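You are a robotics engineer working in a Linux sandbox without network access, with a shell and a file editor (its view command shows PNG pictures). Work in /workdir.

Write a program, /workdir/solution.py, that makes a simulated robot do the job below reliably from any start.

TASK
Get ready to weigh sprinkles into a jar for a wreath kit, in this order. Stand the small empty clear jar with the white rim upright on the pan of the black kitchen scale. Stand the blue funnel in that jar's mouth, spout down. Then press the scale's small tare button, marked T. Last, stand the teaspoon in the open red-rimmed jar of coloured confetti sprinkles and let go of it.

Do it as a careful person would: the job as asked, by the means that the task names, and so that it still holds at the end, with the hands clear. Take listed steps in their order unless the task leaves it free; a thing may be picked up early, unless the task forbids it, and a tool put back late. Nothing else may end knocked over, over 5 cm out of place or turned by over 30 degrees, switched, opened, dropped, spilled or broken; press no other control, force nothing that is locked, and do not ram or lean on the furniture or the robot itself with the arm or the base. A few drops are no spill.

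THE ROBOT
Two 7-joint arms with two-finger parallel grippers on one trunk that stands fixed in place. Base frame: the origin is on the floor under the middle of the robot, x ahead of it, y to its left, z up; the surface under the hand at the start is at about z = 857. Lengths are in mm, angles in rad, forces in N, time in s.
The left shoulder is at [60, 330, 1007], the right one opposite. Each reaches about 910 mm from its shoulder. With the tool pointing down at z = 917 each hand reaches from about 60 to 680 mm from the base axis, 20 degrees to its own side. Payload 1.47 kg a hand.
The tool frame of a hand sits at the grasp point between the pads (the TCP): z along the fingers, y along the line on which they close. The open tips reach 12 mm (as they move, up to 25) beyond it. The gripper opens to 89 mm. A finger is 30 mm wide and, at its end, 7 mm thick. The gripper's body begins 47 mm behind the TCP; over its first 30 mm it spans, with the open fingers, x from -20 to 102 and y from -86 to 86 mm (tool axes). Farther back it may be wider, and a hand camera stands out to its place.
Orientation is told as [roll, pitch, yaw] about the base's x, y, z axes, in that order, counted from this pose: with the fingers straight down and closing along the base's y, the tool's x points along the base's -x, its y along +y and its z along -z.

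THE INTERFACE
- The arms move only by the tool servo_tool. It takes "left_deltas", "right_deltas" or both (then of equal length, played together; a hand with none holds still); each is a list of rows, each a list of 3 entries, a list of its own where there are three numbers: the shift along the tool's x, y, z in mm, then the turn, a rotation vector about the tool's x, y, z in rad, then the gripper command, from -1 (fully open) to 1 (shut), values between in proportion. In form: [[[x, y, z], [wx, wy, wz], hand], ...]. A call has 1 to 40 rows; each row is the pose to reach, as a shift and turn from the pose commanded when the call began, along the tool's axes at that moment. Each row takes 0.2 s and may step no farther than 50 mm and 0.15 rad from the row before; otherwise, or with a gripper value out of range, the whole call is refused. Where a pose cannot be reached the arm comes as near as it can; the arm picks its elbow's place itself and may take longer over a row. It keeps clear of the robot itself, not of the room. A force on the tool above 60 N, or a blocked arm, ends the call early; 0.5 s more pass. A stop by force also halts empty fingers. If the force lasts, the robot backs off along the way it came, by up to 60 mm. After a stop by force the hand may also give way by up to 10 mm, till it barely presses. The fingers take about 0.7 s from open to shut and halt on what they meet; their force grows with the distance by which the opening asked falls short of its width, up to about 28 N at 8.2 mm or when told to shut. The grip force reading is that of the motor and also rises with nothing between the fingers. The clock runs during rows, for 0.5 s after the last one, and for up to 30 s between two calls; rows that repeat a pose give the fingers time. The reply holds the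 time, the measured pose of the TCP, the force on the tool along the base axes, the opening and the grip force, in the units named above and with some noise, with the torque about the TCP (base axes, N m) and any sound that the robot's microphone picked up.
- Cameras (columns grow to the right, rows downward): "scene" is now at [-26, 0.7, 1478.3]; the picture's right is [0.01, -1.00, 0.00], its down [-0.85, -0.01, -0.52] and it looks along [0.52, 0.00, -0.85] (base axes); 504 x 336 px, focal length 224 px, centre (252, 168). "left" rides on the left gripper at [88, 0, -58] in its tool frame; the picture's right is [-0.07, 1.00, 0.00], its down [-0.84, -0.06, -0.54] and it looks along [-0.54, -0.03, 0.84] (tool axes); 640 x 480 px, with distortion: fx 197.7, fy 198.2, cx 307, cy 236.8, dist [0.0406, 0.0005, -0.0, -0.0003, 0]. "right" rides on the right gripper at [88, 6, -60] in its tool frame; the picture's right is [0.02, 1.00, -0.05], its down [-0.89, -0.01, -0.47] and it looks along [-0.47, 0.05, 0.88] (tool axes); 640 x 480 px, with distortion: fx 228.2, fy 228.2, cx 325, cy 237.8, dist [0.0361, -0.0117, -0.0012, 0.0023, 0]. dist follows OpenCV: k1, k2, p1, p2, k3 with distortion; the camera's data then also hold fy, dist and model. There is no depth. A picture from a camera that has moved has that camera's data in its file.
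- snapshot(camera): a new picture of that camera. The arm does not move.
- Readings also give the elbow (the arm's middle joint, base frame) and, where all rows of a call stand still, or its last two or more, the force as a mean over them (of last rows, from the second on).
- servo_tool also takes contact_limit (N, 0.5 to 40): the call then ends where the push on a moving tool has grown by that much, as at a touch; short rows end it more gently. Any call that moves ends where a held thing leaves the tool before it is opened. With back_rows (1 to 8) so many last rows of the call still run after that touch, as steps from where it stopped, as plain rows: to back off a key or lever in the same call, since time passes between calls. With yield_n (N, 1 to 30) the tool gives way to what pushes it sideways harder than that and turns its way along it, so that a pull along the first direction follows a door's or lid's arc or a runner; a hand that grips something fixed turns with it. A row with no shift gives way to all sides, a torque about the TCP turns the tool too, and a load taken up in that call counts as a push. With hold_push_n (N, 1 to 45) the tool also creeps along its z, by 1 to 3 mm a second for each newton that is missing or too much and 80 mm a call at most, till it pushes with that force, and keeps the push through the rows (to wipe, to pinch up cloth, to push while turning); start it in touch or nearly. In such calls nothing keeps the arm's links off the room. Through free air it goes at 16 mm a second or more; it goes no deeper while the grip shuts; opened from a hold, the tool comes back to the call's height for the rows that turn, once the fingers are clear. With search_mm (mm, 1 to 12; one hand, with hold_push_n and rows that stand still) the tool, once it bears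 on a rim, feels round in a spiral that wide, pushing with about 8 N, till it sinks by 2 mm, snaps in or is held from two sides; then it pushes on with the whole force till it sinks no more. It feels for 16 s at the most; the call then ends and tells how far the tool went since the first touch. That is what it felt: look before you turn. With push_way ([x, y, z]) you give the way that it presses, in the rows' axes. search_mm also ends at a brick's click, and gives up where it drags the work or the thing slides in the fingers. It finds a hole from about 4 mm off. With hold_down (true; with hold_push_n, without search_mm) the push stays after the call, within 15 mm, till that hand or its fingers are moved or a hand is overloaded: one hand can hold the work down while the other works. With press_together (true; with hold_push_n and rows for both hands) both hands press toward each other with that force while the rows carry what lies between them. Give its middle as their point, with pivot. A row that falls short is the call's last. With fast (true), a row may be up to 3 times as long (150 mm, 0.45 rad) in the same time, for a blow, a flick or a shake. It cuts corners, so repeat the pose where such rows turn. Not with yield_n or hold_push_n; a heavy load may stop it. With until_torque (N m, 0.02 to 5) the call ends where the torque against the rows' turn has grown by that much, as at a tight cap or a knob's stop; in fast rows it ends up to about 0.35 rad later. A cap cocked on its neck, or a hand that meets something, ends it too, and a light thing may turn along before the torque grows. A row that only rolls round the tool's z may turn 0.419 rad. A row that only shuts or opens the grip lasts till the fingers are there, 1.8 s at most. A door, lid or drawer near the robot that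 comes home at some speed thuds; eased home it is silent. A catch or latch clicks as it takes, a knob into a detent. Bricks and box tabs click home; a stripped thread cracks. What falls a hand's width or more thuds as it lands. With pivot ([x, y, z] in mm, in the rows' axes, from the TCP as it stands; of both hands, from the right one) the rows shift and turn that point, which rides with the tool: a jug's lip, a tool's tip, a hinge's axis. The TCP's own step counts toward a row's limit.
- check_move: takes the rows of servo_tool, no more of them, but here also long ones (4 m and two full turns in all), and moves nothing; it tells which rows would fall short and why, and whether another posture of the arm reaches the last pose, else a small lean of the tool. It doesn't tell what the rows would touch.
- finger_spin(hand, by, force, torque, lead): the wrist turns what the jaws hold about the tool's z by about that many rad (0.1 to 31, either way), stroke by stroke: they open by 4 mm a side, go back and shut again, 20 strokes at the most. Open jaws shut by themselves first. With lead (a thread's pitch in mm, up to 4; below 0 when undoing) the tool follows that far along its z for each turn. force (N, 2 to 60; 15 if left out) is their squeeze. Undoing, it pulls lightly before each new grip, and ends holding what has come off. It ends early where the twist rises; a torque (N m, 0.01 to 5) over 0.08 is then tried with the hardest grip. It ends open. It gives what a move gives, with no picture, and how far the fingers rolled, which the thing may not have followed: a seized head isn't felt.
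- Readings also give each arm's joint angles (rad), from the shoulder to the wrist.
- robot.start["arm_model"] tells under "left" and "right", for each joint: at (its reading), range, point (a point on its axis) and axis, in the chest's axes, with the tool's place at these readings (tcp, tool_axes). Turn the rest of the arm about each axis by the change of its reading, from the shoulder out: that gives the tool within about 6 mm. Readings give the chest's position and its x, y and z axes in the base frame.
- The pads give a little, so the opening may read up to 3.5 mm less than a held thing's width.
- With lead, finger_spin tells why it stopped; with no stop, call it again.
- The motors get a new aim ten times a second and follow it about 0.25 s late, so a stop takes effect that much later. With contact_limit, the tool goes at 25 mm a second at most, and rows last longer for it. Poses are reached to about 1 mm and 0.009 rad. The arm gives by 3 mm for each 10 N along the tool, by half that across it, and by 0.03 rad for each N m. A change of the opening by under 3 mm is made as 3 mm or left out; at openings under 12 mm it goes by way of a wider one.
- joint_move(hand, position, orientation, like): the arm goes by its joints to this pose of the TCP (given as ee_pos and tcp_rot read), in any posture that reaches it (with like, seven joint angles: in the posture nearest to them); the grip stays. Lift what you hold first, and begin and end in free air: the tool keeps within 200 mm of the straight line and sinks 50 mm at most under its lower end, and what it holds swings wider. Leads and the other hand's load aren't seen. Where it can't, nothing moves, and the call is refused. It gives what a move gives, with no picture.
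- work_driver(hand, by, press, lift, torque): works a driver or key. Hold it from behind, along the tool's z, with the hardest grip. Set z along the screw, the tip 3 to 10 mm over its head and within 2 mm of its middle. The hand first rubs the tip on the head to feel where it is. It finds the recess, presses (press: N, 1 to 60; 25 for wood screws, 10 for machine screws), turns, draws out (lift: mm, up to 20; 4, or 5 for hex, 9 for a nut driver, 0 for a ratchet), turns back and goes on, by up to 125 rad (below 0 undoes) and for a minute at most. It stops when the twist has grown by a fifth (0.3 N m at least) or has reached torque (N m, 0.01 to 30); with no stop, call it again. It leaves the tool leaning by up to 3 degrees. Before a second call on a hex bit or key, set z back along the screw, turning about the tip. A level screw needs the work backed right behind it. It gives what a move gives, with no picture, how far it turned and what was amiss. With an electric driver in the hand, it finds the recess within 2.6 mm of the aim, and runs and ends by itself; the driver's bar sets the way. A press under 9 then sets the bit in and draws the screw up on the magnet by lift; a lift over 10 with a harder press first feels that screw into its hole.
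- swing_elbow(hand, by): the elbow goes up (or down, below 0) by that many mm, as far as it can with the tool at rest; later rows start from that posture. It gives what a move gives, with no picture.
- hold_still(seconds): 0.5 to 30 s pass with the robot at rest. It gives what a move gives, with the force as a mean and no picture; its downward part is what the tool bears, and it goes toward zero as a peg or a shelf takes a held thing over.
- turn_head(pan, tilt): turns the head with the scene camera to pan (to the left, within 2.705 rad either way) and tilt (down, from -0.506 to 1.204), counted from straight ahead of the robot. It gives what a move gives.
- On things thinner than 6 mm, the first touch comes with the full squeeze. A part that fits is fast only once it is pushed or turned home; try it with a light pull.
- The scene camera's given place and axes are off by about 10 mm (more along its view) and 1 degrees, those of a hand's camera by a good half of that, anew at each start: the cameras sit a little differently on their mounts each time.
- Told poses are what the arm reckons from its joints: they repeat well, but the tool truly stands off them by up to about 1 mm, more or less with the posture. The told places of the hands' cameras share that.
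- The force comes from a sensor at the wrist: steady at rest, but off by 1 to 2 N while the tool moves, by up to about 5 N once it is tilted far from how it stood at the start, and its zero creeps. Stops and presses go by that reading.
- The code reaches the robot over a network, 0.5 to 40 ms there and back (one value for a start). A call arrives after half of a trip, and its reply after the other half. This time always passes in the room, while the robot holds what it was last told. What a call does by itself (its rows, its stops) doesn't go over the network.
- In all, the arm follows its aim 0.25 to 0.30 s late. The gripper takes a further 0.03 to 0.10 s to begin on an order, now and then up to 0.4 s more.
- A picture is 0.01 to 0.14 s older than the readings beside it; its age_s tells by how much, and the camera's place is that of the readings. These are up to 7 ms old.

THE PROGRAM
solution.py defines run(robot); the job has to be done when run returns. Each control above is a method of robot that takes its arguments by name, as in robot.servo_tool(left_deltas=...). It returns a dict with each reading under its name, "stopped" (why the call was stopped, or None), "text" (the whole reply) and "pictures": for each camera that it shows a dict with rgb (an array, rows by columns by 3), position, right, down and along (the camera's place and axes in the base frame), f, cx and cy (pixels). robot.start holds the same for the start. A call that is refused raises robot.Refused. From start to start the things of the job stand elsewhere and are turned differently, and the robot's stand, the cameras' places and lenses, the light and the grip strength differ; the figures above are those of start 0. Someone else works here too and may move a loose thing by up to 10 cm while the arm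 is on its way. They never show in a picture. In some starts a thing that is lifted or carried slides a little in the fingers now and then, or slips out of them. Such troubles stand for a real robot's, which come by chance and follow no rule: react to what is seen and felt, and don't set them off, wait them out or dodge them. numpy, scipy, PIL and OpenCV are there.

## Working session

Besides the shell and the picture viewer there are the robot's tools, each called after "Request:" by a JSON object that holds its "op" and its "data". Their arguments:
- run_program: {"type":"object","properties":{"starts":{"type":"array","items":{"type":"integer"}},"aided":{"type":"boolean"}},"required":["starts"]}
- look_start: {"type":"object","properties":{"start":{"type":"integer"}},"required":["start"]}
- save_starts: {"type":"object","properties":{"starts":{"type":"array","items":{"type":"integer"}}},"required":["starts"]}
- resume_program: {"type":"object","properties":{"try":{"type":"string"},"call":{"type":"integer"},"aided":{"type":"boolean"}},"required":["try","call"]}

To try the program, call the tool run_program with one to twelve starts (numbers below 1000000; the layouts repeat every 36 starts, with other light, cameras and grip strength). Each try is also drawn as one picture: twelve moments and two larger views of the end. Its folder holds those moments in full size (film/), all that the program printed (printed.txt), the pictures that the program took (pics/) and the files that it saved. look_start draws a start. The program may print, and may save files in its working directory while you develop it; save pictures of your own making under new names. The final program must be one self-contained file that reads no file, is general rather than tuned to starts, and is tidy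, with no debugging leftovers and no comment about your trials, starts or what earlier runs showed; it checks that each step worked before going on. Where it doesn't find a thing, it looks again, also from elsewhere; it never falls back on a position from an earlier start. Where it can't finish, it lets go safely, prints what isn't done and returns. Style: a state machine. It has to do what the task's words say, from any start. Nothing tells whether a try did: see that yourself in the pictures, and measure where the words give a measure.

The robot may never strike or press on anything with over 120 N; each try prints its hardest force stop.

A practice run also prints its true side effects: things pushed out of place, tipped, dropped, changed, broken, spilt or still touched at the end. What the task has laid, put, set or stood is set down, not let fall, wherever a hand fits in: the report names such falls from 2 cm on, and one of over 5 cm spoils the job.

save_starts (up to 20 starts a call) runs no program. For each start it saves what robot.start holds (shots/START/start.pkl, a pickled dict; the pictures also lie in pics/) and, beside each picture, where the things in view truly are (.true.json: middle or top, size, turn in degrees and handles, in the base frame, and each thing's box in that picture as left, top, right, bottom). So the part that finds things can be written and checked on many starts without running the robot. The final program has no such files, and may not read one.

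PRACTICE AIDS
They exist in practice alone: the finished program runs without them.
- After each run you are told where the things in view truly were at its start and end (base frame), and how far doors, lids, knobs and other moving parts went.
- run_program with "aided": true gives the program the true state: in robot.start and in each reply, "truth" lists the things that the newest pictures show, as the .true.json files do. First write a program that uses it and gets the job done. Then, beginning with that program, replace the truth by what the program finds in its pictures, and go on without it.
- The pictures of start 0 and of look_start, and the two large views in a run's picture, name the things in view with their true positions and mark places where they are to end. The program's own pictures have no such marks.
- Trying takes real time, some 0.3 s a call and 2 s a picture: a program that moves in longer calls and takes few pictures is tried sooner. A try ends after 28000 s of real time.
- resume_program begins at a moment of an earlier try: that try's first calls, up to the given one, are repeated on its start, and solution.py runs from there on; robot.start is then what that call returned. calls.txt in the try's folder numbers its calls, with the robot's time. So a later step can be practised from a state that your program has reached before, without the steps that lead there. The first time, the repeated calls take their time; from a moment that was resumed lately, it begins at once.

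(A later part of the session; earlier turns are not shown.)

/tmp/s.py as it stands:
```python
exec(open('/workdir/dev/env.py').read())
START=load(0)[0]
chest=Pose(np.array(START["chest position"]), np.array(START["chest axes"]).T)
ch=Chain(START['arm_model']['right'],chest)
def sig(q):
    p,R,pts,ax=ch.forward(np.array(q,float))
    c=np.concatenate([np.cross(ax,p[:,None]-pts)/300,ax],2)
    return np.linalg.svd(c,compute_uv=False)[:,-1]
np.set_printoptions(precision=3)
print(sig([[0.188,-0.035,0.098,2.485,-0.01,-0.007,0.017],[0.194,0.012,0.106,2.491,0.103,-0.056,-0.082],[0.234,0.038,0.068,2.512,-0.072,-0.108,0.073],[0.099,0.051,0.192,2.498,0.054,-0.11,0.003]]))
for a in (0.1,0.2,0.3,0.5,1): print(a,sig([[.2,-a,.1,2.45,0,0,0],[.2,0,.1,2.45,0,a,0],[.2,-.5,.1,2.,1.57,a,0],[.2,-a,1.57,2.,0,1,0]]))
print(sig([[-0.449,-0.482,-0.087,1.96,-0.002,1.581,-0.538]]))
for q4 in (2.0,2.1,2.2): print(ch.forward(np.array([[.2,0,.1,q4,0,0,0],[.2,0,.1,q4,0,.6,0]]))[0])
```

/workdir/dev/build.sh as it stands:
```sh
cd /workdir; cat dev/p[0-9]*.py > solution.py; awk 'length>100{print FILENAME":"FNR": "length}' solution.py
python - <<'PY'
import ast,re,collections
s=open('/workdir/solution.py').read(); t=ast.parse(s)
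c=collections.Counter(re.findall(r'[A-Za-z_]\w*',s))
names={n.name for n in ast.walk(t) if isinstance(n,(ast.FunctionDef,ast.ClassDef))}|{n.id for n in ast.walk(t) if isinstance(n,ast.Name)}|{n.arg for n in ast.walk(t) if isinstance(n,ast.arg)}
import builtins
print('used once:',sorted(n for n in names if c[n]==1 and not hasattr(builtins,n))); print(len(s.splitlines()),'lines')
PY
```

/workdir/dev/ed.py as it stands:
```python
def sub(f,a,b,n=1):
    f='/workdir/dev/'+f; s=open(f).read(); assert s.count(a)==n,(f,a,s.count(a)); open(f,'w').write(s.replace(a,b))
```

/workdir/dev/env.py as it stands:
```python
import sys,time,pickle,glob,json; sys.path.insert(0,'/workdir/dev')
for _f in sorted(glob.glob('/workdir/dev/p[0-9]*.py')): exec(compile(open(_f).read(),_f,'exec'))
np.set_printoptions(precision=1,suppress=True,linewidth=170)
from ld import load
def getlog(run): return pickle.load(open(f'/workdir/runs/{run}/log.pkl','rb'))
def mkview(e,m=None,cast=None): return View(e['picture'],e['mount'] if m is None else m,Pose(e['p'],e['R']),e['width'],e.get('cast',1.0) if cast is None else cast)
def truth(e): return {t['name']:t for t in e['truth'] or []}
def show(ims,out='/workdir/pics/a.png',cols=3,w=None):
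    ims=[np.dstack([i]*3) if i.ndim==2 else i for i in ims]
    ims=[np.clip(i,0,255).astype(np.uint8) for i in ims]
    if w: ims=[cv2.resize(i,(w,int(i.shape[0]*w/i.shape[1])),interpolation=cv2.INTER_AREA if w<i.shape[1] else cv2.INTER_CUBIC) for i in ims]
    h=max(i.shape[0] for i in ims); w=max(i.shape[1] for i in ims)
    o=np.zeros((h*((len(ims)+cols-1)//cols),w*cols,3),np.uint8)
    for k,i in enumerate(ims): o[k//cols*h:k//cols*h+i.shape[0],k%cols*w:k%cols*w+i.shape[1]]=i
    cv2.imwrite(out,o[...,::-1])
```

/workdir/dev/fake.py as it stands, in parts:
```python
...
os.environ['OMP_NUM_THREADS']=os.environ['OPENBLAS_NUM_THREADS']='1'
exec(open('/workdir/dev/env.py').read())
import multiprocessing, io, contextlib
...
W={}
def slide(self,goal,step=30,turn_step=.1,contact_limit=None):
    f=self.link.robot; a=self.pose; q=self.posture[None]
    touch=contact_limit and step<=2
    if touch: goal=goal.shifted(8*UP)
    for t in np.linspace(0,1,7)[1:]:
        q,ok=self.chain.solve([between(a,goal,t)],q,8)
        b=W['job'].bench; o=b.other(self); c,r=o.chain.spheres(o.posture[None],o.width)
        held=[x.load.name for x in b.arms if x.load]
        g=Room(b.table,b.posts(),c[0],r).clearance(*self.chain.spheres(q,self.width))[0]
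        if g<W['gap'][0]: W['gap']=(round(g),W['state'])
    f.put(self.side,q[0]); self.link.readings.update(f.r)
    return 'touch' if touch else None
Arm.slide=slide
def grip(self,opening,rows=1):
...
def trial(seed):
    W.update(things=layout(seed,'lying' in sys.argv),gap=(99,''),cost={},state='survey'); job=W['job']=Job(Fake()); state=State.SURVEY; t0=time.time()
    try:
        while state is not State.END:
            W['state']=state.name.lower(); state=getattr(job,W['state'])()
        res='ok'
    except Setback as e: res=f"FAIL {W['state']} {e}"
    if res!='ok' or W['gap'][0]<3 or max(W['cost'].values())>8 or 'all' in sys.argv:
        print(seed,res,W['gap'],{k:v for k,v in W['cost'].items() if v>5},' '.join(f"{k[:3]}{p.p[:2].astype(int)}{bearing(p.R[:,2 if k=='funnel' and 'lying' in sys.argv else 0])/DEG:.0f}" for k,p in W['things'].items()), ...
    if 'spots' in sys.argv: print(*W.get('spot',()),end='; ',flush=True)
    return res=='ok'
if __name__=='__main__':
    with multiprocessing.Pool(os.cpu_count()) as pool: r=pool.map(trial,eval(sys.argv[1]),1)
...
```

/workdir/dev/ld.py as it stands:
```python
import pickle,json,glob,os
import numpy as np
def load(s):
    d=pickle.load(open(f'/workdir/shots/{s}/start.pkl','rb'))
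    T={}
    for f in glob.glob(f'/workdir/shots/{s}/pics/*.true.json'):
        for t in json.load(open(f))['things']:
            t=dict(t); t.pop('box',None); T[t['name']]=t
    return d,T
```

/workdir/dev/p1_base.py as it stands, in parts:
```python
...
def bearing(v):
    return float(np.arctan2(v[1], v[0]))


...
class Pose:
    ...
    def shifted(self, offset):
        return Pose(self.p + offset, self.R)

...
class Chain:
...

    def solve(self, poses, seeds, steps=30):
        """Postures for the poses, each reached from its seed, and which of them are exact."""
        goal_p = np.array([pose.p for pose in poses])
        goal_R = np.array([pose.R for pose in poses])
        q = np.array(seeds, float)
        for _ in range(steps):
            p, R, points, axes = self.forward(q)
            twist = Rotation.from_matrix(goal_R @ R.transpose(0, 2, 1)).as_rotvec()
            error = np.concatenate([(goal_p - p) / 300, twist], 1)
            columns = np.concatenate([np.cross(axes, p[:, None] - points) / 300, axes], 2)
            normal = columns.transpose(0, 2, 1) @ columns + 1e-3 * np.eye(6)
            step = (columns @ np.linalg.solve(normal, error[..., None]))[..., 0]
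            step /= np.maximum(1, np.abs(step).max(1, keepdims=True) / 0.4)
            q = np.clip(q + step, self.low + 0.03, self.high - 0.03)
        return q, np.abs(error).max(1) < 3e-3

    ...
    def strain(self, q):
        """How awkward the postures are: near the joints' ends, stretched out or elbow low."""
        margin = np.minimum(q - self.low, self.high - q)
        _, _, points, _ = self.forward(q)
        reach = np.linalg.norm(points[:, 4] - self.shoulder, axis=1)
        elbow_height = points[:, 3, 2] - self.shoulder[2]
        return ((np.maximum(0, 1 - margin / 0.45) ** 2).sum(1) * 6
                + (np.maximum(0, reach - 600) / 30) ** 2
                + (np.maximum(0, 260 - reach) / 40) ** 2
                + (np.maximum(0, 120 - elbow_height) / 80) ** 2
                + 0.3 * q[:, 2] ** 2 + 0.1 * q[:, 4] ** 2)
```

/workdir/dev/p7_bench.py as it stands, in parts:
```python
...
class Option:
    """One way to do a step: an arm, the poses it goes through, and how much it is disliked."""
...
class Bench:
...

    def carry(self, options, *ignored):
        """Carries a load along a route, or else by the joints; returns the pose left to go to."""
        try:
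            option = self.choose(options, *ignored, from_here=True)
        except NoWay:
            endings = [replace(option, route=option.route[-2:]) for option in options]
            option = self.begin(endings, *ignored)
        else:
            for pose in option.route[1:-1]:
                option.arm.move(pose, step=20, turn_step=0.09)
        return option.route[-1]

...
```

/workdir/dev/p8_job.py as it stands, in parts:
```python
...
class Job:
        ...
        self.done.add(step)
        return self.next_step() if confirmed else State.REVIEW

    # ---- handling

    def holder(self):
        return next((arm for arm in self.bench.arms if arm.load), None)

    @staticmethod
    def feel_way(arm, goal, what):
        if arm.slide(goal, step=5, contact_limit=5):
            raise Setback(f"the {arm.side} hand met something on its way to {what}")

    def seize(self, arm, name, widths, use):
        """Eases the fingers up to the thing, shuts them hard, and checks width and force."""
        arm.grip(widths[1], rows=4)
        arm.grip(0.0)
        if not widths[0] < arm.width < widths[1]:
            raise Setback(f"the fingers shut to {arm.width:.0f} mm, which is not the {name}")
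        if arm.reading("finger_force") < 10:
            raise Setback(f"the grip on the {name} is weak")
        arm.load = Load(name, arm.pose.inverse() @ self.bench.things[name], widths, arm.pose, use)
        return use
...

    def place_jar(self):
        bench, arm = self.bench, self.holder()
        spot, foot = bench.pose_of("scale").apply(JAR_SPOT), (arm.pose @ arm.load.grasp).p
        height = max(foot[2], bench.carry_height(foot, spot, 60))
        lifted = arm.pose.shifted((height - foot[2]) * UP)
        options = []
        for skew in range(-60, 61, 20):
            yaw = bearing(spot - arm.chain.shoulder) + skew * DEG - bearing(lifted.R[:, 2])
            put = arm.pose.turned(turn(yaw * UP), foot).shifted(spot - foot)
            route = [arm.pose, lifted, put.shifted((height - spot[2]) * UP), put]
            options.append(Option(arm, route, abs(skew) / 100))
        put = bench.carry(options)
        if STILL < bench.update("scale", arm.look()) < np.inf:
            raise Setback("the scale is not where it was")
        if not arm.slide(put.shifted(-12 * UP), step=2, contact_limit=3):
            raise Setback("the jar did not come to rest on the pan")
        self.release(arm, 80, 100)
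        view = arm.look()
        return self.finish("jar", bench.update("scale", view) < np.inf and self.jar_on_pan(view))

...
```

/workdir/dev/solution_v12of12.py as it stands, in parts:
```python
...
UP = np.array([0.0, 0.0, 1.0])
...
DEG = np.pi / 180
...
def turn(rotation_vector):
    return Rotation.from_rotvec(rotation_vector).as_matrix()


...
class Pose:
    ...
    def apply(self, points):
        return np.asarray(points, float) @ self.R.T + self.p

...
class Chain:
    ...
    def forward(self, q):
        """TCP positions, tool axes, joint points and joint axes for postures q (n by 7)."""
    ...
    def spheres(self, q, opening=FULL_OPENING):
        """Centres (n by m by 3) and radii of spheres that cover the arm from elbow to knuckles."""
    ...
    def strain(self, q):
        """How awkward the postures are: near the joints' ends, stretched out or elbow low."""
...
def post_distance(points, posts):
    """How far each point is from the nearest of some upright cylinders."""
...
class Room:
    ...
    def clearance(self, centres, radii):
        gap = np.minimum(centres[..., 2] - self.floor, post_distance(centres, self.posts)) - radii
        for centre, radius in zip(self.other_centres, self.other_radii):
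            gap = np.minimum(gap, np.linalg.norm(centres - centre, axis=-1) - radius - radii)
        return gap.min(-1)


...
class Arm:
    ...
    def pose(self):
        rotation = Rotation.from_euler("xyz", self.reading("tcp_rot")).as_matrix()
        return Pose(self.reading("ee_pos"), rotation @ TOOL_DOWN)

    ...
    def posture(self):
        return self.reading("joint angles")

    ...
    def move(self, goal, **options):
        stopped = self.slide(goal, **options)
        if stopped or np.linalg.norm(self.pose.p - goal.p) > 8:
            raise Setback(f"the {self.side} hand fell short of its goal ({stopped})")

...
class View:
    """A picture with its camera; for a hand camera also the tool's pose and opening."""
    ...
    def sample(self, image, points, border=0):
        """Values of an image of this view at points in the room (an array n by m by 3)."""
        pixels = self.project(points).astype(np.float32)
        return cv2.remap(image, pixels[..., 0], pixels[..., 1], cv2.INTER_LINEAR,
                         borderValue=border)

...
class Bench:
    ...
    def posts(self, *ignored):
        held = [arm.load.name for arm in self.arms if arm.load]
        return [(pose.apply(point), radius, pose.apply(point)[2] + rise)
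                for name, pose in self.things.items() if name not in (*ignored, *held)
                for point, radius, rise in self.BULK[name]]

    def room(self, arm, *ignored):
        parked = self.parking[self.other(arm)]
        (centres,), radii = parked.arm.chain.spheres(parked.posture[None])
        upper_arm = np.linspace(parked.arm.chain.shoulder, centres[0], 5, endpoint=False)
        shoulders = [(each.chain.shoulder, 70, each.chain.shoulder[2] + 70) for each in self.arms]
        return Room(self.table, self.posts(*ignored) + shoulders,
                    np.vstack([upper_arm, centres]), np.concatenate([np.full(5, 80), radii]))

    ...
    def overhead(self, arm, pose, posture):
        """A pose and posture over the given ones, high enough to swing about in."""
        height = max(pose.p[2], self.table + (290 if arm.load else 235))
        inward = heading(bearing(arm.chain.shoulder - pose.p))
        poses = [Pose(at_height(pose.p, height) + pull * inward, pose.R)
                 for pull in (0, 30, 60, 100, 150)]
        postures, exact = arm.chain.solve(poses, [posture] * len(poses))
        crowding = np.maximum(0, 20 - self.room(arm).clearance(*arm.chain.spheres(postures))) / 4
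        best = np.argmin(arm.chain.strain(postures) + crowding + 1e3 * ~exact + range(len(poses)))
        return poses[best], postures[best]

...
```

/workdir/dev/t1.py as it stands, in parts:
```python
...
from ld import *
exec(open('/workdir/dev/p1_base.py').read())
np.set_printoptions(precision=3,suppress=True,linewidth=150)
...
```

```bash
cd /workdir/dev && cat > /tmp/e.py <<'E'
from ed import sub
sub('fake.py',"""        if g<W['gap'][0]: W['gap']=(round(g),W['state'])
""","""        if g<W['gap'][0]: W['gap']=(round(g),W['state'])
        p_,_,pts,ax=self.chain.forward(q); sg=np.linalg.svd(np.concatenate([np.cross(ax,p_[:,None]-pts)/300,ax],2),compute_uv=False)[0,-1]
        if sg<W['sig'][0]: W['sig']=(round(float(sg),3),W['state'])
""")
sub('fake.py',"gap=(99,''),","gap=(99,''),sig=(9,''),")
sub('fake.py',"    return res=='ok'\n","    if W['sig'][0]<0.08: print('SIG',seed,W['sig'],flush=True)\n    return res=='ok'\n")
E
PYTHONPATH=. python /tmp/e.py; time python fake.py "range(0,100)" > /tmp/before.txt; grep -E "SIG|FAIL| of " /tmp/before.txt | cut -c1-110; grep -c " ok " /tmp/before.txt
```

```text
SIG 19 (0.079, 'take_jar')
SIG 27 (0.078, 'take_jar')
SIG 32 (0.079, 'take_jar')
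SIG 33 (0.067, 'hand_over')
SIG 64 (0.078, 'take_jar')
SIG 67 (0.079, 'take_jar')
SIG 98 (0.079, 'take_jar')
100 of 100
1
real	3m51.066s
user	7m38.442s
sys	0m0.899s
```

```bash
cd /workdir && cat > /tmp/chk.py <<'E'
exec(open('/workdir/dev/env.py').read())
ims=[]
for f in sorted(glob.glob('runs/037_start16015/pics/*.png')):
    n=f.split('/')[-1][:3]
    if n not in ('068','085','089','120','124','128','133','140','154','160','166','171','177','199','204','212','217','224'): continue
    j=json.load(open(f[:-3]+'json')); j['rgb']=cv2.imread(f)[...,::-1]; v=View(j)
    y,x=np.meshgrid(np.arange(330,-390,-3.),np.arange(830,290,-3.))
    im=np.ascontiguousarray(v.sample(v.rgb,np.dstack([x,y,0*x+878])))
    c=Pose(np.array([550,-153,878.]),turn(-164*DEG*UP)).apply([[-85,-110,0],[85,-110,0],[85,110,0],[-85,110,0]])
    cv2.polylines(im,[np.column_stack([(330-c[:,1])/3,(830-c[:,0])/3]).astype(np.int32)],True,(0,255,0),1)
    cv2.putText(im,n,(2,14),0,.5,(255,255,0),1); ims.append(im)
show(ims,cols=6)
E
python /tmp/chk.py
```

```text
(no output)
```

View /workdir/pics/a.png

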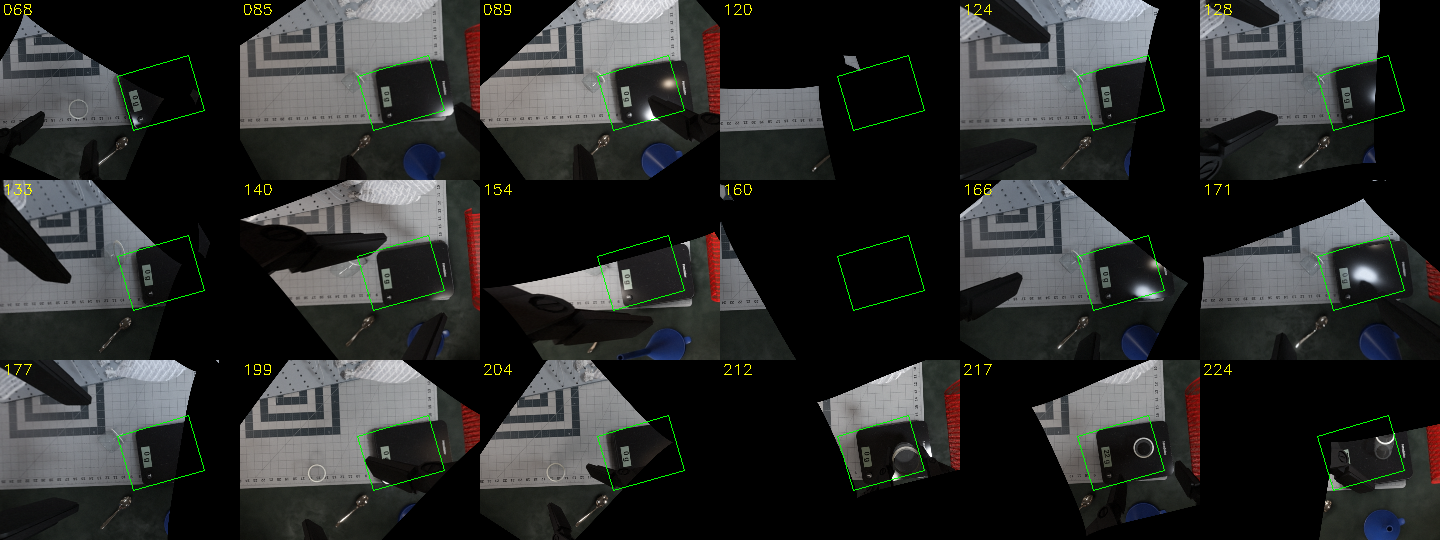

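```bash
cd /workdir && sed -n 54,72p runs/037_start16015/calls.txt | tr '\n' ';'
```

```text
54 82.5 s servo_tool;55 84.1 s servo_tool;56 85.1 s hold_still;57 85.1 s snapshot;58 89.7 s servo_tool;59 92.1 s servo_tool;60 93.8 s servo_tool;61 95.2 s servo_tool;62 97.1 s servo_tool;63 98.6 s hold_still;64 100.8 s servo_tool;65 102.3 s servo_tool;66 105.0 s joint_move;67 107.3 s servo_tool;68 108.9 s joint_move;69 109.9 s hold_still;70 109.9 s snapshot;71 112.0 s servo_tool;72 113.0 s hold_still;
```

```bash
cd /workdir && cat > solution.py <<'E'
def run(robot):
    s = robot.start
    print(s["clock"], *(s["left_" + k] for k in ("ee_pos", "tcp_rot", "force", "grip_width", "finger_force")), s["stopped"])
    robot.snapshot(camera="left")
E
```

```text
(no output)
```

Request:
{"op": "resume_program", "data": {"try": "037_start16015", "call": 61}}

```text
start 16015: the program ran to its end; ended at 95 s after 1 calls; force stops 0; side effects: kit jar is still touched; picture: runs/043_start16015/film.png
truly, at the start (base frame, mm): empty kit jar middle [502.0, 94.0, 890.0], turned -43.0 degrees; kitchen scale pan top [555.0, -170.0, 878.0], turned -164.0 degrees; funnel middle [336.0, -225.0, 921.0], turned -72.0 degrees; kitchen scale tare button middle [473.0, -86.0, 879.0], slid to -0.0 (shut 0.0, open 2.0); teaspoon middle [365.0, -7.0, 865.0], turned -43.0 degrees; confetti sprinkles jar middle [225.0, 67.0, 888.0], turned 23.0 degrees; kitchen scale middle [550.0, -153.0, 869.0], turned -164.0 degrees
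truly, at the end (base frame, mm): empty kit jar middle [502.0, 94.0, 936.0], turned -43.0 degrees; kitchen scale pan top [555.0, -170.0, 878.0], turned -164.0 degrees; funnel middle [336.0, -225.0, 921.0], turned -72.0 degrees; kitchen scale tare button middle [473.0, -86.0, 879.0], slid to -0.0 (shut 0.0, open 2.0); teaspoon middle [365.0, -7.0, 865.0], turned -43.0 degrees; confetti sprinkles jar middle [225.0, 67.0, 888.0], turned 23.0 degrees; kitchen scale middle [550.0, -153.0, 869.0], turned -164.0 degrees; cutting mat middle [756.0, 185.0, 859.0], turned -88.0 degrees; mesh petal middle [790.0, -99.0, 884.0], its own corners [[789.0, -20.0, 880.0], [781.0, -174.0, 889.0], [791.0, -175.0, 895.0], [796.0, -21.0, 880.0]], 61% lying open; red hat mesh square middle [610.0, -415.0, 885.0], its own corners [[476.0, -382.0, 921.0], [483.0, -462.0, 936.0], [745.0, -444.0, 939.0], [737.0, -357.0, 922.0]], 54% lying open; triangle wreath board middle [915.0, 135.0, 870.0], turned -88.0 degrees; mesh petal middle [822.0, -146.0, 887.0], its own corners [[808.0, -84.0, 890.0], [822.0, -222.0, 889.0], [836.0, -221.0, 895.0], [822.0, -83.0, 897.0]], 62% lying open; mesh square middle [658.0, -588.0, 885.0], its own corners [[522.0, -564.0, 921.0], [535.0, -644.0, 936.0], [794.0, -608.0, 939.0], [780.0, -522.0, 922.0]], 54% lying open; mesh petal middle [880.0, -87.0, 902.0], its own corners [[845.0, -20.0, 892.0], [909.0, -174.0, 917.0], [921.0, -169.0, 916.0], [857.0, -15.0, 895.0]], 68% lying open
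truly, parts that move: kitchen scale tare button slides from 0 (shut) to 2 (open) mm: -0 at the start, -0 to -0 on the way, -0 at the end; scroll wheel turns from 0 (shut) to 360 (open) degrees: 0 at the start, 0 to 0 on the way, 0 at the end; left mouse button slides from 0 (shut) to 1 (open) mm: -0 at the start, -0 to -0 on the way, -0 at the end; right mouse button slides from 0 (shut) to 1 (open) mm: -0 at the start, -0 to -0 on the way, -0 at the end; wire clip jaw turns from 0 (shut) to 30 (open) degrees: -0 at the start, -0 to -0 on the way, -0 at the end; wire clip jaw turns from 0 (shut) to 30 (open) degrees: -0 at the start, -0 to -0 on the way, -0 at the end; wire clip jaw turns from 0 (shut) to 30 (open) degrees: -0 at the start, -0 to -0 on the way, -0 at the end
95.2 [501.3, 93.5, 939.6] [-0.003, 0.558, 2.648] [0.5, 0.2, -0.9] 50.0 28.0 None
```

Request:
{"op": "resume_program", "data": {"try": "037_start16015", "call": 62}}

```text
start 16015: the program ran to its end; ended at 99 s after 1 calls; force stops 0; side effects: kit jar is still touched; picture: runs/044_start16015/film.png
truly, at the start (base frame, mm): empty kit jar middle [502.0, 94.0, 890.0], turned -43.0 degrees; kitchen scale pan top [555.0, -170.0, 878.0], turned -164.0 degrees; funnel middle [336.0, -225.0, 921.0], turned -72.0 degrees; kitchen scale tare button middle [473.0, -86.0, 879.0], slid to -0.0 (shut 0.0, open 2.0); teaspoon middle [365.0, -7.0, 865.0], turned -43.0 degrees; confetti sprinkles jar middle [225.0, 67.0, 888.0], turned 23.0 degrees; kitchen scale middle [550.0, -153.0, 869.0], turned -164.0 degrees
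truly, at the end (base frame, mm): empty kit jar middle [569.0, -176.0, 935.0], turned -60.0 degrees; kitchen scale pan top [555.0, -170.0, 878.0], turned -164.0 degrees; funnel middle [336.0, -225.0, 921.0], turned -72.0 degrees; kitchen scale tare button middle [473.0, -86.0, 879.0], slid to -0.0 (shut 0.0, open 2.0); teaspoon middle [365.0, -7.0, 865.0], turned -43.0 degrees; confetti sprinkles jar middle [225.0, 67.0, 888.0], turned 23.0 degrees; kitchen scale middle [550.0, -153.0, 869.0], turned -164.0 degrees; mesh petal middle [790.0, -99.0, 884.0], its own corners [[789.0, -20.0, 880.0], [781.0, -174.0, 889.0], [791.0, -175.0, 895.0], [796.0, -21.0, 880.0]], 61% lying open; red hat mesh square middle [610.0, -415.0, 885.0], its own corners [[476.0, -382.0, 921.0], [483.0, -462.0, 936.0], [745.0, -444.0, 939.0], [737.0, -357.0, 922.0]], 54% lying open; mesh petal middle [822.0, -146.0, 887.0], its own corners [[808.0, -84.0, 890.0], [822.0, -222.0, 889.0], [836.0, -221.0, 895.0], [822.0, -83.0, 897.0]], 62% lying open; mesh petal middle [863.0, -190.0, 875.0], its own corners [[837.0, -127.0, 881.0], [880.0, -272.0, 877.0], [894.0, -268.0, 879.0], [850.0, -123.0, 885.0]], 66% lying open; mesh petal middle [874.0, -144.0, 891.0], its own corners [[849.0, -71.0, 890.0], [890.0, -237.0, 900.0], [903.0, -234.0, 901.0], [862.0, -68.0, 894.0]], 69% lying open; zip tie middle [790.0, 45.0, 888.0]; mesh petal middle [880.0, -87.0, 902.0], its own corners [[845.0, -20.0, 892.0], [909.0, -174.0, 917.0], [921.0, -169.0, 916.0], [857.0, -15.0, 895.0]], 68% lying open; mesh petal middle [917.0, -174.0, 874.0], its own corners [[879.0, -108.0, 880.0], [949.0, -260.0, 878.0], [962.0, -254.0, 878.0], [891.0, -103.0, 882.0]], 68% lying open; mesh petal middle [948.0, -126.0, 890.0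], its own corners [[897.0, -53.0, 892.0], [996.0, -223.0, 893.0], [1008.0, -216.0, 897.0], [909.0, -46.0, 897.0]], 67% lying open
truly, parts that move: kitchen scale tare button slides from 0 (shut) to 2 (open) mm: -0 at the start, -0 to -0 on the way, -0 at the end
98.7 [568.1, -176.7, 938.5] [-0.007, 0.564, 2.349] [-0.2, 0.7, -1.5] 50.0 28.0 None
```

```bash
cd /workdir && cp dev/solution_v12of12.py solution.py; ls runs/043*/pics runs/044*/pics
```

```text
runs/043_start16015/pics:
076_left.json
076_left.png

runs/044_start16015/pics:
077_left.json
077_left.png
```

```bash
cd /workdir/dev && cat > /tmp/e.py <<'E'
from ed import sub
sub('p1_base.py','''    def solve(self, poses, seeds, steps=30):
''','''    @staticmethod
    def motions(p, points, axes):
        """How each joint shifts and turns the tool: the Jacobian's columns, n by 7 by 6."""
        return np.concatenate([np.cross(axes, p[:, None] - points) / 300, axes], 2)

    def solve(self, poses, seeds, steps=30):
''')
sub('p1_base.py','''            columns = np.concatenate([np.cross(axes, p[:, None] - points) / 300, axes], 2)
''','''            columns = self.motions(p, points, axes)
''')
sub('p1_base.py','''        """How awkward the postures are: near the joints' ends, stretched out or elbow low."""
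        margin = np.minimum(q - self.low, self.high - q)
        _, _, points, _ = self.forward(q)
''','''        """How awkward the postures are: near the joints' ends, singular, stretched or elbow low."""
        margin = np.minimum(q - self.low, self.high - q)
        p, _, points, axes = self.forward(q)
        agility = np.linalg.svd(self.motions(p, points, axes), compute_uv=False)[:, -1]
''')
sub('p1_base.py','''                + (np.maximum(0, reach - 600) / 30) ** 2
''','''                + (np.maximum(0, 0.15 - agility) / 0.035) ** 2
                + (np.maximum(0, reach - 600) / 30) ** 2
''')
sub('p7_bench.py','def carry(self, options, *ignored):','def carry(self, options, *ignored, **guard):')
sub('p7_bench.py','option.arm.move(pose, step=20, turn_step=0.09)','option.arm.move(pose, step=20, turn_step=0.09, **guard)')
sub('p8_job.py','''    def place_jar(self):
        bench, arm''','''    def place_jar(self):
        """Carries the jar low and slowly, ready to stop at a touch, and sets it on the pan."""
        bench, arm''')
sub('p8_job.py','''        lifted = arm.pose.shifted((height - foot[2]) * UP)
        options = []
''','''        arm.move(arm.pose.shifted((height - foot[2]) * UP), step=12)
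        options = []
''')
sub('p8_job.py','skew * DEG - bearing(lifted.R[:, 2])','skew * DEG - bearing(arm.pose.R[:, 2])')
sub('p8_job.py','''            route = [arm.pose, lifted, put.shifted((height - spot[2]) * UP), put]
            options.append(Option(arm, route, abs(skew) / 100))
        put = bench.carry(options)
''','''            route = [arm.pose, put.shifted((height - spot[2]) * UP), put]
            options.append(Option(arm, route, abs(skew) / 100))
        put = bench.carry(options, contact_limit=4)
''')
E
PYTHONPATH=. python /tmp/e.py; sh build.sh
time python fake.py "range(0,200)" > /tmp/after.txt; cut -c1-150 /tmp/after.txt
```

```text
used once: ['__matmul__', 'give_up', 'hand_over', 'place_funnel', 'place_jar', 'place_spoon', 'recover', 'review', 'right_jar', 'survey', 'take_funnel', 'take_jar', 'take_spoon', 'take_tipped_jar']
1829 lines
12 ok (0, 'take_spoon') {'take_spoon': 6.8} sca[550 -59]68 jar[518 106]83 fun[ 352 -443]-37 spo[ 383 -128]-165 spr[246 123]150 5s
23 ok (-2, 'take_spoon') {} sca[ 612 -116]46 jar[500 234]-53 fun[ 256 -402]-102 spo[312  31]126 spr[235 218]109 5s
31 ok (5, 'take_jar') {'place_funnel': 8.9} sca[ 641 -222]-118 jar[597 244]14 fun[ 225 -419]-8 spo[280 100]-6 spr[396 100]153 5s
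SIG 31 (0.062, 'place_funnel')
32 ok (-1, 'tare') {} sca[ 592 -159]55 jar[480  57]-141 fun[ 400 -486]165 spo[375 245]58 spr[236  71]118 5s
73 ok (-2, 'tare') {} sca[ 583 -178]97 jar[735  52]12 fun[ 390 -421]-56 spo[358 -99]37 spr[333 356]42 5s
81 ok (5, 'take_jar') {'take_spoon': 9.5} sca[ 575 -195]-32 jar[634 146]-179 fun[ 310 -451]100 spo[233 227]-102 spr[322 475]119 5s
93 ok (-7, 'tare') {'tare': 5.9} sca[ 645 -191]69 jar[721 -20]70 fun[ 379 -382]-12 spo[407  96]113 spr[258 193]61 5s
96 ok (-5, 'tare') {} sca[ 599 -157]56 jar[620 237]163 fun[ 217 -474]-22 spo[284  56]-58 spr[231 466]-141 6s
132 ok (5, 'take_jar') {'take_spoon': 11.8} sca[534 -86]-92 jar[708 311]-140 fun[ 325 -113]-11 spo[278 254]-12 spr[271 473]-145 5s
141 ok (7, 'take_jar') {'swing': 9} sca[618 -50]1 jar[518 186]-144 fun[ 293 -372]-168 spo[368 156]145 spr[240 391]-139 5s
153 ok (0, 'take_spoon') {} sca[ 645 -134]40 jar[701 120]-18 fun[ 294 -257]-29 spo[226 249]84 spr[239 403]137 5s
161 ok (1, 'take_spoon') {} sca[ 580 -101]86 jar[540 206]62 fun[ 377 -392]166 spo[324 242]-122 spr[452 274]88 5s
174 ok (1, 'tare') {} sca[ 627 -196]54 jar[485 228]-102 fun[ 363 -476]-61 spo[260  99]-126 spr[258 477]14 5s
199 ok (7, 'take_jar') {'take_spoon': 10.5} sca[ 609 -122]27 jar[506 190]-1 fun[ 267 -462]127 spo[280 244]-28 spr[261 465]-60 5s
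200 of 200
real	8m54.642s
user	17m37.205s
sys	0m2.249s
```

```bash
cd /workdir/dev && grep " ok " /tmp/before.txt | cut -c1-150; cat > /tmp/e.py <<'E'
from ed import sub
sub('fake.py',"""        if g<W['gap'][0]: W['gap']=(round(g),W['state'])
""","""        if g<W['gap'][0]: W['gap']=(round(g),W['state'])
        if g<3 and 'why' in sys.argv:
            cc,rr=self.chain.spheres(q,self.width); gp=post_distance(cc[0],b.posts())-rr; gf=cc[0][:,2]-b.table-rr; go=(np.linalg.norm(cc[0][:,None]-c[0],axis=-1)-r-rr[:,None])
            print(W['state'],self.side,'t%.2f'%t,'post',gp.min().round(),gp.argmin(),'floor',gf.min().round(),gf.argmin(),'other',go.min().round(),np.unravel_index(go.argmin(),go.shape),'from',a.p.round(),'to',goal.p.round(),'q',q[0].round(1),'oq',o.posture.round(1))
""")
E
PYTHONPATH=. python /tmp/e.py; python fake.py "[93,96,23,73,12]" why | sed 's/np.int64//g' | cut -c1-230
```

```text
81 ok (5, 'take_jar') {'take_spoon': 9.5} sca[ 575 -195]-32 jar[634 146]-179 fun[ 310 -451]100 spo[233 227]-102 spr[322 475]119 5s
tare right t0.50 post 1.0 16 floor 191.0 14 other 516.0 ((0), (0)) from [ 690. -178. 1092.] to [ 748. -164.  968.] q [0.1 0.6 0.1 1.1 0.2 1.3 2.1] oq [-0.5 -0.5 -0.1  2.   0.   1.6 -0.5]
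tare right t0.67 post -7.0 16 floor 170.0 14 other 520.0 ((0), (0)) from [ 690. -178. 1092.] to [ 748. -164.  968.] q [0.1 0.7 0.1 1.1 0.2 1.3 2.1] oq [-0.5 -0.5 -0.1  2.   0.   1.6 -0.5]
tare right t0.83 post -4.0 10 floor 150.0 14 other 524.0 ((0), (0)) from [ 690. -178. 1092.] to [ 748. -164.  968.] q [0.1 0.7 0.1 1.  0.2 1.2 2.1] oq [-0.5 -0.5 -0.1  2.   0.   1.6 -0.5]
tare right t0.33 post 1.0 8 floor 112.0 14 other 529.0 ((0), (0)) from [ 748. -164.  968.] to [ 748. -164.  917.] q [0.1 0.8 0.1 1.1 0.2 1.2 2.1] oq [-0.5 -0.5 -0.1  2.   0.   1.6 -0.5]
tare right t0.50 post 1.0 8 floor 103.0 14 other 529.0 ((0), (0)) from [ 748. -164.  968.] to [ 748. -164.  917.] q [0.1 0.8 0.1 1.1 0.2 1.1 2.1] oq [-0.5 -0.5 -0.1  2.   0.   1.6 -0.5]
tare right t0.67 post 1.0 8 floor 95.0 14 other 530.0 ((0), (0)) from [ 748. -164.  968.] to [ 748. -164.  917.] q [0.1 0.8 0.1 1.1 0.2 1.1 2.1] oq [-0.5 -0.5 -0.1  2.   0.   1.6 -0.5]
tare right t0.83 post 1.0 8 floor 86.0 14 other 530.0 ((0), (0)) from [ 748. -164.  968.] to [ 748. -164.  917.] q [0.1 0.8 0.1 1.1 0.2 1.1 2. ] oq [-0.5 -0.5 -0.1  2.   0.   1.6 -0.5]
tare right t1.00 post 1.0 8 floor 78.0 14 other 531.0 ((0), (0)) from [ 748. -164.  968.] to [ 748. -164.  917.] q [0.1 0.8 0.1 1.1 0.2 1.1 2. ] oq [-0.5 -0.5 -0.1  2.   0.   1.6 -0.5]
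tare right t0.17 post 1.0 8 floor 74.0 14 other 531.0 ((0), (0)) from [ 748. -164.  917.] to [ 748. -164.  891.] q [0.1 0.8 0.1 1.1 0.2 1.1 2. ] oq [-0.5 -0.5 -0.1  2.   0.   1.6 -0.5]
tare right t0.33 post 1.0 8 floor 69.0 14 other 531.0 ((0), (0)) from [ 748. -164.  917.] to [ 748. -164.  891.] q [0.1 0.8 0.1 1.1 0.2 1.1 2. ] oq [-0.5 -0.5 -0.1  2.   0.   1.6 -0.5]
tare right t0.50 post 1.0 8 floor 65.0 14 other 532.0 ((0), (0)) from [ 748. -164.  917.] to [ 748. -164.  891.] q [0.1 0.8 0.1 1.2 0.2 1.  2. ] oq [-0.5 -0.5 -0.1  2.   0.   1.6 -0.5]
tare right t0.67 post 1.0 8 floor 61.0 14 other 532.0 ((0), (0)) from [ 748. -164.  917.] to [ 748. -164.  891.] q [0.1 0.8 0.1 1.2 0.2 1.  2. ] oq [-0.5 -0.5 -0.1  2.   0.   1.6 -0.5]
tare right t0.83 post 1.0 8 floor 56.0 14 other 532.0 ((0), (0)) from [ 748. -164.  917.] to [ 748. -164.  891.] q [0.1 0.8 0.1 1.2 0.2 1.  2. ] oq [-0.5 -0.5 -0.1  2.   0.   1.6 -0.5]
tare right t1.00 post -2.0 4 floor 52.0 14 other 533.0 ((0), (0)) from [ 748. -164.  917.] to [ 748. -164.  891.] q [0.1 0.8 0.1 1.2 0.2 1.  2. ] oq [-0.5 -0.5 -0.1  2.   0.   1.6 -0.5]
tare right t0.17 post 1.0 8 floor 65.0 14 other 532.0 ((0), (0)) from [ 748. -164.  891.] to [ 748. -164.  968.] q [0.1 0.8 0.1 1.2 0.2 1.  2. ] oq [-0.5 -0.5 -0.1  2.   0.   1.6 -0.5]
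tare right t0.33 post 1.0 8 floor 78.0 14 other 531.0 ((0), (0)) from [ 748. -164.  891.] to [ 748. -164.  968.] q [0.1 0.8 0.1 1.1 0.2 1.1 2. ] oq [-0.5 -0.5 -0.1  2.   0.   1.6 -0.5]
tare right t0.50 post 1.0 8 floor 90.0 14 other 530.0 ((0), (0)) from [ 748. -164.  891.] to [ 748. -164.  968.] q [0.1 0.8 0.1 1.1 0.2 1.1 2.1] oq [-0.5 -0.5 -0.1  2.   0.   1.6 -0.5]
tare right t0.67 post 1.0 8 floor 103.0 14 other 529.0 ((0), (0)) from [ 748. -164.  891.] to [ 748. -164.  968.] q [0.1 0.8 0.1 1.1 0.2 1.1 2.1] oq [-0.5 -0.5 -0.1  2.   0.   1.6 -0.5]
tare right t0.83 post 2.0 8 floor 116.0 14 other 529.0 ((0), (0)) from [ 748. -164.  891.] to [ 748. -164.  968.] q [0.1 0.8 0.1 1.  0.2 1.2 2.1] oq [-0.5 -0.5 -0.1  2.   0.   1.6 -0.5]
take_spoon right t0.17 post -4.0 10 floor 150.0 14 other 524.0 ((0), (0)) from [ 748. -164.  968.] to [ 690. -178. 1092.] q [0.1 0.7 0.1 1.  0.2 1.2 2.1] oq [-0.5 -0.5 -0.1  2.   0.   1.6 -0.5]
take_spoon right t0.33 post -7.0 16 floor 170.0 14 other 520.0 ((0), (0)) from [ 748. -164.  968.] to [ 690. -178. 1092.] q [0.1 0.7 0.1 1.1 0.2 1.3 2.1] oq [-0.5 -0.5 -0.1  2.   0.   1.6 -0.5]
take_spoon right t0.50 post 1.0 16 floor 191.0 14 other 516.0 ((0), (0)) from [ 748. -164.  968.] to [ 690. -178. 1092.] q [0.1 0.6 0.1 1.1 0.2 1.3 2.1] oq [-0.5 -0.5 -0.1  2.   0.   1.6 -0.5]
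93 ok (-7, 'tare') {'tare': 5.9} sca[ 645 -191]69 jar[721 -20]70 fun[ 379 -382]-12 spo[407  96]113 spr[258 193]61 5s
tare right t0.50 post 2.0 16 floor 196.0 15 other 490.0 ((0), (0)) from [ 644. -165. 1092.] to [ 702. -148.  967.] q [0.2 0.6 0.  1.1 0.1 1.4 1.9] oq [-0.5 -0.5 -0.1  2.   0.   1.6 -0.5]
tare right t0.67 post -5.0 16 floor 175.0 15 other 492.0 ((0), (0)) from [ 644. -165. 1092.] to [ 702. -148.  967.] q [0.2 0.6 0.  1.1 0.1 1.4 1.9] oq [-0.5 -0.5 -0.1  2.   0.   1.6 -0.5]
tare right t0.83 post 1.0 10 floor 154.0 15 other 496.0 ((0), (0)) from [ 644. -165. 1092.] to [ 702. -148.  967.] q [0.2 0.6 0.  1.1 0.1 1.4 1.9] oq [-0.5 -0.5 -0.1  2.   0.   1.6 -0.5]
take_spoon right t0.17 post 1.0 10 floor 154.0 15 other 496.0 ((0), (0)) from [ 702. -148.  967.] to [ 644. -165. 1092.] q [0.2 0.6 0.  1.1 0.1 1.4 1.9] oq [-0.5 -0.5 -0.1  2.   0.   1.6 -0.5]
take_spoon right t0.33 post -5.0 16 floor 175.0 15 other 492.0 ((0), (0)) from [ 702. -148.  967.] to [ 644. -165. 1092.] q [0.2 0.6 0.  1.1 0.1 1.4 1.9] oq [-0.5 -0.5 -0.1  2.   0.   1.6 -0.5]
take_spoon right t0.50 post 2.0 16 floor 196.0 15 other 490.0 ((0), (0)) from [ 702. -148.  967.] to [ 644. -165. 1092.] q [0.2 0.6 0.  1.1 0.1 1.4 1.9] oq [-0.5 -0.5 -0.1  2.   0.   1.6 -0.5]
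96 ok (-5, 'tare') {} sca[ 599 -157]56 jar[620 237]163 fun[ 217 -474]-22 spo[284  56]-58 spr[231 466]-141 6s
tare right t0.67 post -2.0 16 floor 175.0 15 other 495.0 ((0), (0)) from [ 658. -143. 1092.] to [ 715. -125.  967.] q [0.2 0.7 0.1 1.  0.1 1.4 2.1] oq [-0.5 -0.5 -0.1  2.   0.   1.6 -0.5]
take_spoon right t0.33 post -2.0 16 floor 175.0 15 other 495.0 ((0), (0)) from [ 715. -125.  967.] to [ 658. -143. 1092.] q [0.2 0.7 0.1 1.  0.1 1.4 2.1] oq [-0.5 -0.5 -0.1  2.   0.   1.6 -0.5]
23 ok (-2, 'take_spoon') {} sca[ 612 -116]46 jar[500 234]-53 fun[ 256 -402]-102 spo[312  31]126 spr[235 218]109 5s
tare right t0.67 post -2.0 16 floor 175.0 15 other 446.0 ((0), (0)) from [ 607. -144. 1092.] to [ 664. -125.  967.] q [ 0.5  0.6 -0.1  1.1 -0.1  1.5  1.8] oq [-0.5 -0.5 -0.1  2.   0.   1.6 -0.5]
take_spoon right t0.33 post -2.0 16 floor 175.0 15 other 446.0 ((0), (0)) from [ 664. -125.  967.] to [ 607. -144. 1092.] q [ 0.5  0.6 -0.1  1.1 -0.1  1.5  1.8] oq [-0.5 -0.5 -0.1  2.   0.   1.6 -0.5]
73 ok (-2, 'tare') {} sca[ 583 -178]97 jar[735  52]12 fun[ 390 -421]-56 spo[358 -99]37 spr[333 356]42 5s
tare right t0.67 post -0.0 15 floor 175.0 15 other 455.0 ((14), (16)) from [ 590.  -59. 1092.] to [644. -32. 967.] q [ 0.3  0.7  0.1  1.   0.1  1.5 -1.8] oq [-0.5 -0.5 -0.1  2.   0.   1.6 -0.5]
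take_spoon right t0.33 post -0.0 15 floor 175.0 15 other 455.0 ((14), (16)) from [644. -32. 967.] to [ 590.  -59. 1092.] q [ 0.3  0.7  0.1  1.   0.1  1.5 -1.8] oq [-0.5 -0.5 -0.1  2.   0.   1.6 -0.5]
12 ok (0, 'take_spoon') {'take_spoon': 6.8} sca[550 -59]68 jar[518 106]83 fun[ 352 -443]-37 spo[ 383 -128]-165 spr[246 123]150 6s
5 of 5
```

```bash
cd /workdir/dev && cat > /tmp/e.py <<'E'
from ed import sub
sub('p1_base.py','(np.maximum(0, 0.15 - agility) / 0.035) ** 2','(np.maximum(0, 0.12 - agility) / 0.025) ** 2')
sub('p7_bench.py','''        crowding = np.maximum(0, 20 - self.room(arm).clearance(*arm.chain.spheres(postures))) / 4
''','''        room, ways = self.room(arm), np.linspace(posture, postures, 6)[1:]
        crowding = sum(np.maximum(0, 20 - room.clearance(*arm.chain.spheres(q))) for q in ways) / 4
''')
E
PYTHONPATH=. python /tmp/e.py; sh build.sh; cp solution_v12of12.py ../solution.py; time python fake.py "range(0,200)" > /tmp/after.txt; cut -c1-150 /tmp/after.txt
```

```text
used once: ['__matmul__', 'give_up', 'hand_over', 'place_funnel', 'place_jar', 'place_spoon', 'recover', 'review', 'right_jar', 'survey', 'take_funnel', 'take_jar', 'take_spoon', 'take_tipped_jar']
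1830 lines
12 ok (-20, 'take_spoon') {'take_spoon': 6.8} sca[550 -59]68 jar[518 106]83 fun[ 352 -443]-37 spo[ 383 -128]-165 spr[246 123]150 6s
16 ok (-11, 'tare') {'tare': 5.1} sca[ 652 -112]59 jar[576  76]-16 fun[ 276 -265]147 spo[250  20]-83 spr[323 326]-151 6s
22 ok (0, 'tare') {} sca[ 626 -157]37 jar[569 344]140 fun[ 253 -463]-176 spo[348  30]-55 spr[351 382]-157 6s
23 ok (-20, 'take_spoon') {} sca[ 612 -116]46 jar[500 234]-53 fun[ 256 -402]-102 spo[312  31]126 spr[235 218]109 6s
SIG 31 (0.062, 'place_funnel')
32 ok (-1, 'tare') {} sca[ 592 -159]55 jar[480  57]-141 fun[ 400 -486]165 spo[375 245]58 spr[236  71]118 5s
81 ok (5, 'take_jar') {'take_spoon': 9.5} sca[ 575 -195]-32 jar[634 146]-179 fun[ 310 -451]100 spo[233 227]-102 spr[322 475]119 5s
87 ok (2, 'take_spoon') {} sca[594 -90]62 jar[599 139]68 fun[ 325 -289]-97 spo[280 230]1 spr[231  40]-42 5s
93 ok (-21, 'take_spoon') {'tare': 5.9} sca[ 645 -191]69 jar[721 -20]70 fun[ 379 -382]-12 spo[407  96]113 spr[258 193]61 5s
96 ok (-20, 'take_spoon') {} sca[ 599 -157]56 jar[620 237]163 fun[ 217 -474]-22 spo[284  56]-58 spr[231 466]-141 5s
106 ok (-20, 'take_spoon') {} sca[ 652 -227]44 jar[595 365]50 fun[ 281 -413]116 spo[235 118]25 spr[463  72]106 5s
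132 ok (5, 'take_jar') {'take_spoon': 11.8} sca[534 -86]-92 jar[708 311]-140 fun[ 325 -113]-11 spo[278 254]-12 spr[271 473]-145 5s
141 ok (7, 'take_jar') {'swing': 9} sca[618 -50]1 jar[518 186]-144 fun[ 293 -372]-168 spo[368 156]145 spr[240 391]-139 5s
153 ok (-16, 'tare') {} sca[ 645 -134]40 jar[701 120]-18 fun[ 294 -257]-29 spo[226 249]84 spr[239 403]137 5s
199 ok (7, 'take_jar') {'take_spoon': 10.5} sca[ 609 -122]27 jar[506 190]-1 fun[ 267 -462]127 spo[280 244]-28 spr[261 465]-60 5s
200 of 200
real	8m44.405s
user	17m18.192s
sys	0m1.959s
```

```bash
cd /workdir/dev && cat > /tmp/e.py <<'E'
from ed import sub
sub('p7_bench.py','''        room, ways = self.room(arm), np.linspace(posture, postures, 6)[1:]
        crowding = sum(np.maximum(0, 20 - room.clearance(*arm.chain.spheres(q))) for q in ways) / 4
''','''        ways = np.linspace(posture, postures, 11)[1:]
        gaps = self.room(arm).clearance(*arm.chain.spheres(np.vstack(ways))).reshape(len(ways), -1)
        crowding = np.maximum(0, 20 - gaps[-1]) / 4 + np.maximum(0, 10 - gaps.min(0))
''')
E
PYTHONPATH=. python /tmp/e.py; sh build.sh; cp solution_v12of12.py ../solution.py; python fake.py "[12,16,22,23,32,73,87,93,96,106,153,161,174]" all | cut -c1-100
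```

```text
used once: ['__matmul__', 'give_up', 'hand_over', 'place_funnel', 'place_jar', 'place_spoon', 'recover', 'review', 'right_jar', 'survey', 'take_funnel', 'take_jar', 'take_spoon', 'take_tipped_jar']
1831 lines
12 ok (0, 'take_spoon') {'take_spoon': 6.8} sca[550 -59]68 jar[518 106]83 fun[ 352 -443]-37 spo[ 383
16 ok (5, 'take_jar') {'tare': 5.1} sca[ 652 -112]59 jar[576  76]-16 fun[ 276 -265]147 spo[250  20]-
23 ok (-2, 'take_spoon') {} sca[ 612 -116]46 jar[500 234]-53 fun[ 256 -402]-102 spo[312  31]126 spr[
22 ok (7, 'take_jar') {} sca[ 626 -157]37 jar[569 344]140 fun[ 253 -463]-176 spo[348  30]-55 spr[351
32 ok (-1, 'tare') {} sca[ 592 -159]55 jar[480  57]-141 fun[ 400 -486]165 spo[375 245]58 spr[236  71
73 ok (5, 'take_jar') {} sca[ 583 -178]97 jar[735  52]12 fun[ 390 -421]-56 spo[358 -99]37 spr[333 35
87 ok (5, 'take_jar') {} sca[594 -90]62 jar[599 139]68 fun[ 325 -289]-97 spo[280 230]1 spr[231  40]-
93 ok (-2, 'tare') {'tare': 5.9} sca[ 645 -191]69 jar[721 -20]70 fun[ 379 -382]-12 spo[407  96]113 s
96 ok (5, 'take_spoon') {} sca[ 599 -157]56 jar[620 237]163 fun[ 217 -474]-22 spo[284  56]-58 spr[23
106 ok (3, 'take_spoon') {} sca[ 652 -227]44 jar[595 365]50 fun[ 281 -413]116 spo[235 118]25 spr[463
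161 ok (7, 'take_jar') {} sca[ 580 -101]86 jar[540 206]62 fun[ 377 -392]166 spo[324 242]-122 spr[452
153 ok (5, 'take_jar') {} sca[ 645 -134]40 jar[701 120]-18 fun[ 294 -257]-29 spo[226 249]84 spr[239 
174 ok (7, 'take_jar') {} sca[ 627 -196]54 jar[485 228]-102 fun[ 363 -476]-61 spo[260  99]-126 spr[2
13 of 13
```

```bash
cd /workdir/dev && cat >> /tmp/s.py <<'E'
for q4 in (.5,.6,.7,.8,.9,1,1.2,1.4):
    q=np.array([[.2,.6,0,q4,.1,1.4,2]]); print(q4,np.linalg.norm(ch.forward(q)[2][0,4]-ch.shoulder).round(),sig(q),ch.strain(q))
E
python /tmp/s.py | tail -8; python fake.py "[23,32]" why | sed 's/np.int64//g' | cut -c1-190
```

```text
0.5 648.0 [0.033] [14.574]
0.6 646.0 [0.066] [7.032]
0.7 642.0 [0.097] [2.762]
0.8 636.0 [0.128] [1.44]
0.9 629.0 [0.157] [0.923]
1 620.0 [0.186] [0.448]
1.2 598.0 [0.241] [0.001]
1.4 570.0 [0.292] [0.001]
tare right t0.67 post -2.0 16 floor 175.0 15 other 495.0 ((0), (0)) from [ 658. -143. 1092.] to [ 715. -125.  967.] q [0.2 0.7 0.1 1.  0.1 1.4 2.1] oq [-0.5 -0.5 -0.1  2.   0.   1.6 -0.5]
take_spoon right t0.33 post -2.0 16 floor 175.0 15 other 495.0 ((0), (0)) from [ 715. -125.  967.] to [ 658. -143. 1092.] q [0.2 0.7 0.1 1.  0.1 1.4 2.1] oq [-0.5 -0.5 -0.1  2.   0.   1.6 -0
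23 ok (-2, 'take_spoon') {} sca[ 612 -116]46 jar[500 234]-53 fun[ 256 -402]-102 spo[312  31]126 spr[235 218]109 5s
tare right t0.67 post -1.0 15 floor 175.0 15 other 504.0 ((0), (0)) from [ 632. -170. 1092.] to [ 690. -154.  967.] q [ 0.1  0.6  0.2  1.   0.1  1.5 -1.7] oq [-0.5 -0.5 -0.1  2.   0.   1.6 -
take_spoon right t0.33 post -1.0 15 floor 175.0 15 other 505.0 ((0), (0)) from [ 690. -154.  967.] to [ 632. -170. 1092.] q [ 0.1  0.6  0.2  1.   0.1  1.5 -1.7] oq [-0.5 -0.5 -0.1  2.   0.  
32 ok (-1, 'tare') {} sca[ 592 -159]55 jar[480  57]-141 fun[ 400 -486]165 spo[375 245]58 spr[236  71]118 5s
2 of 2
```

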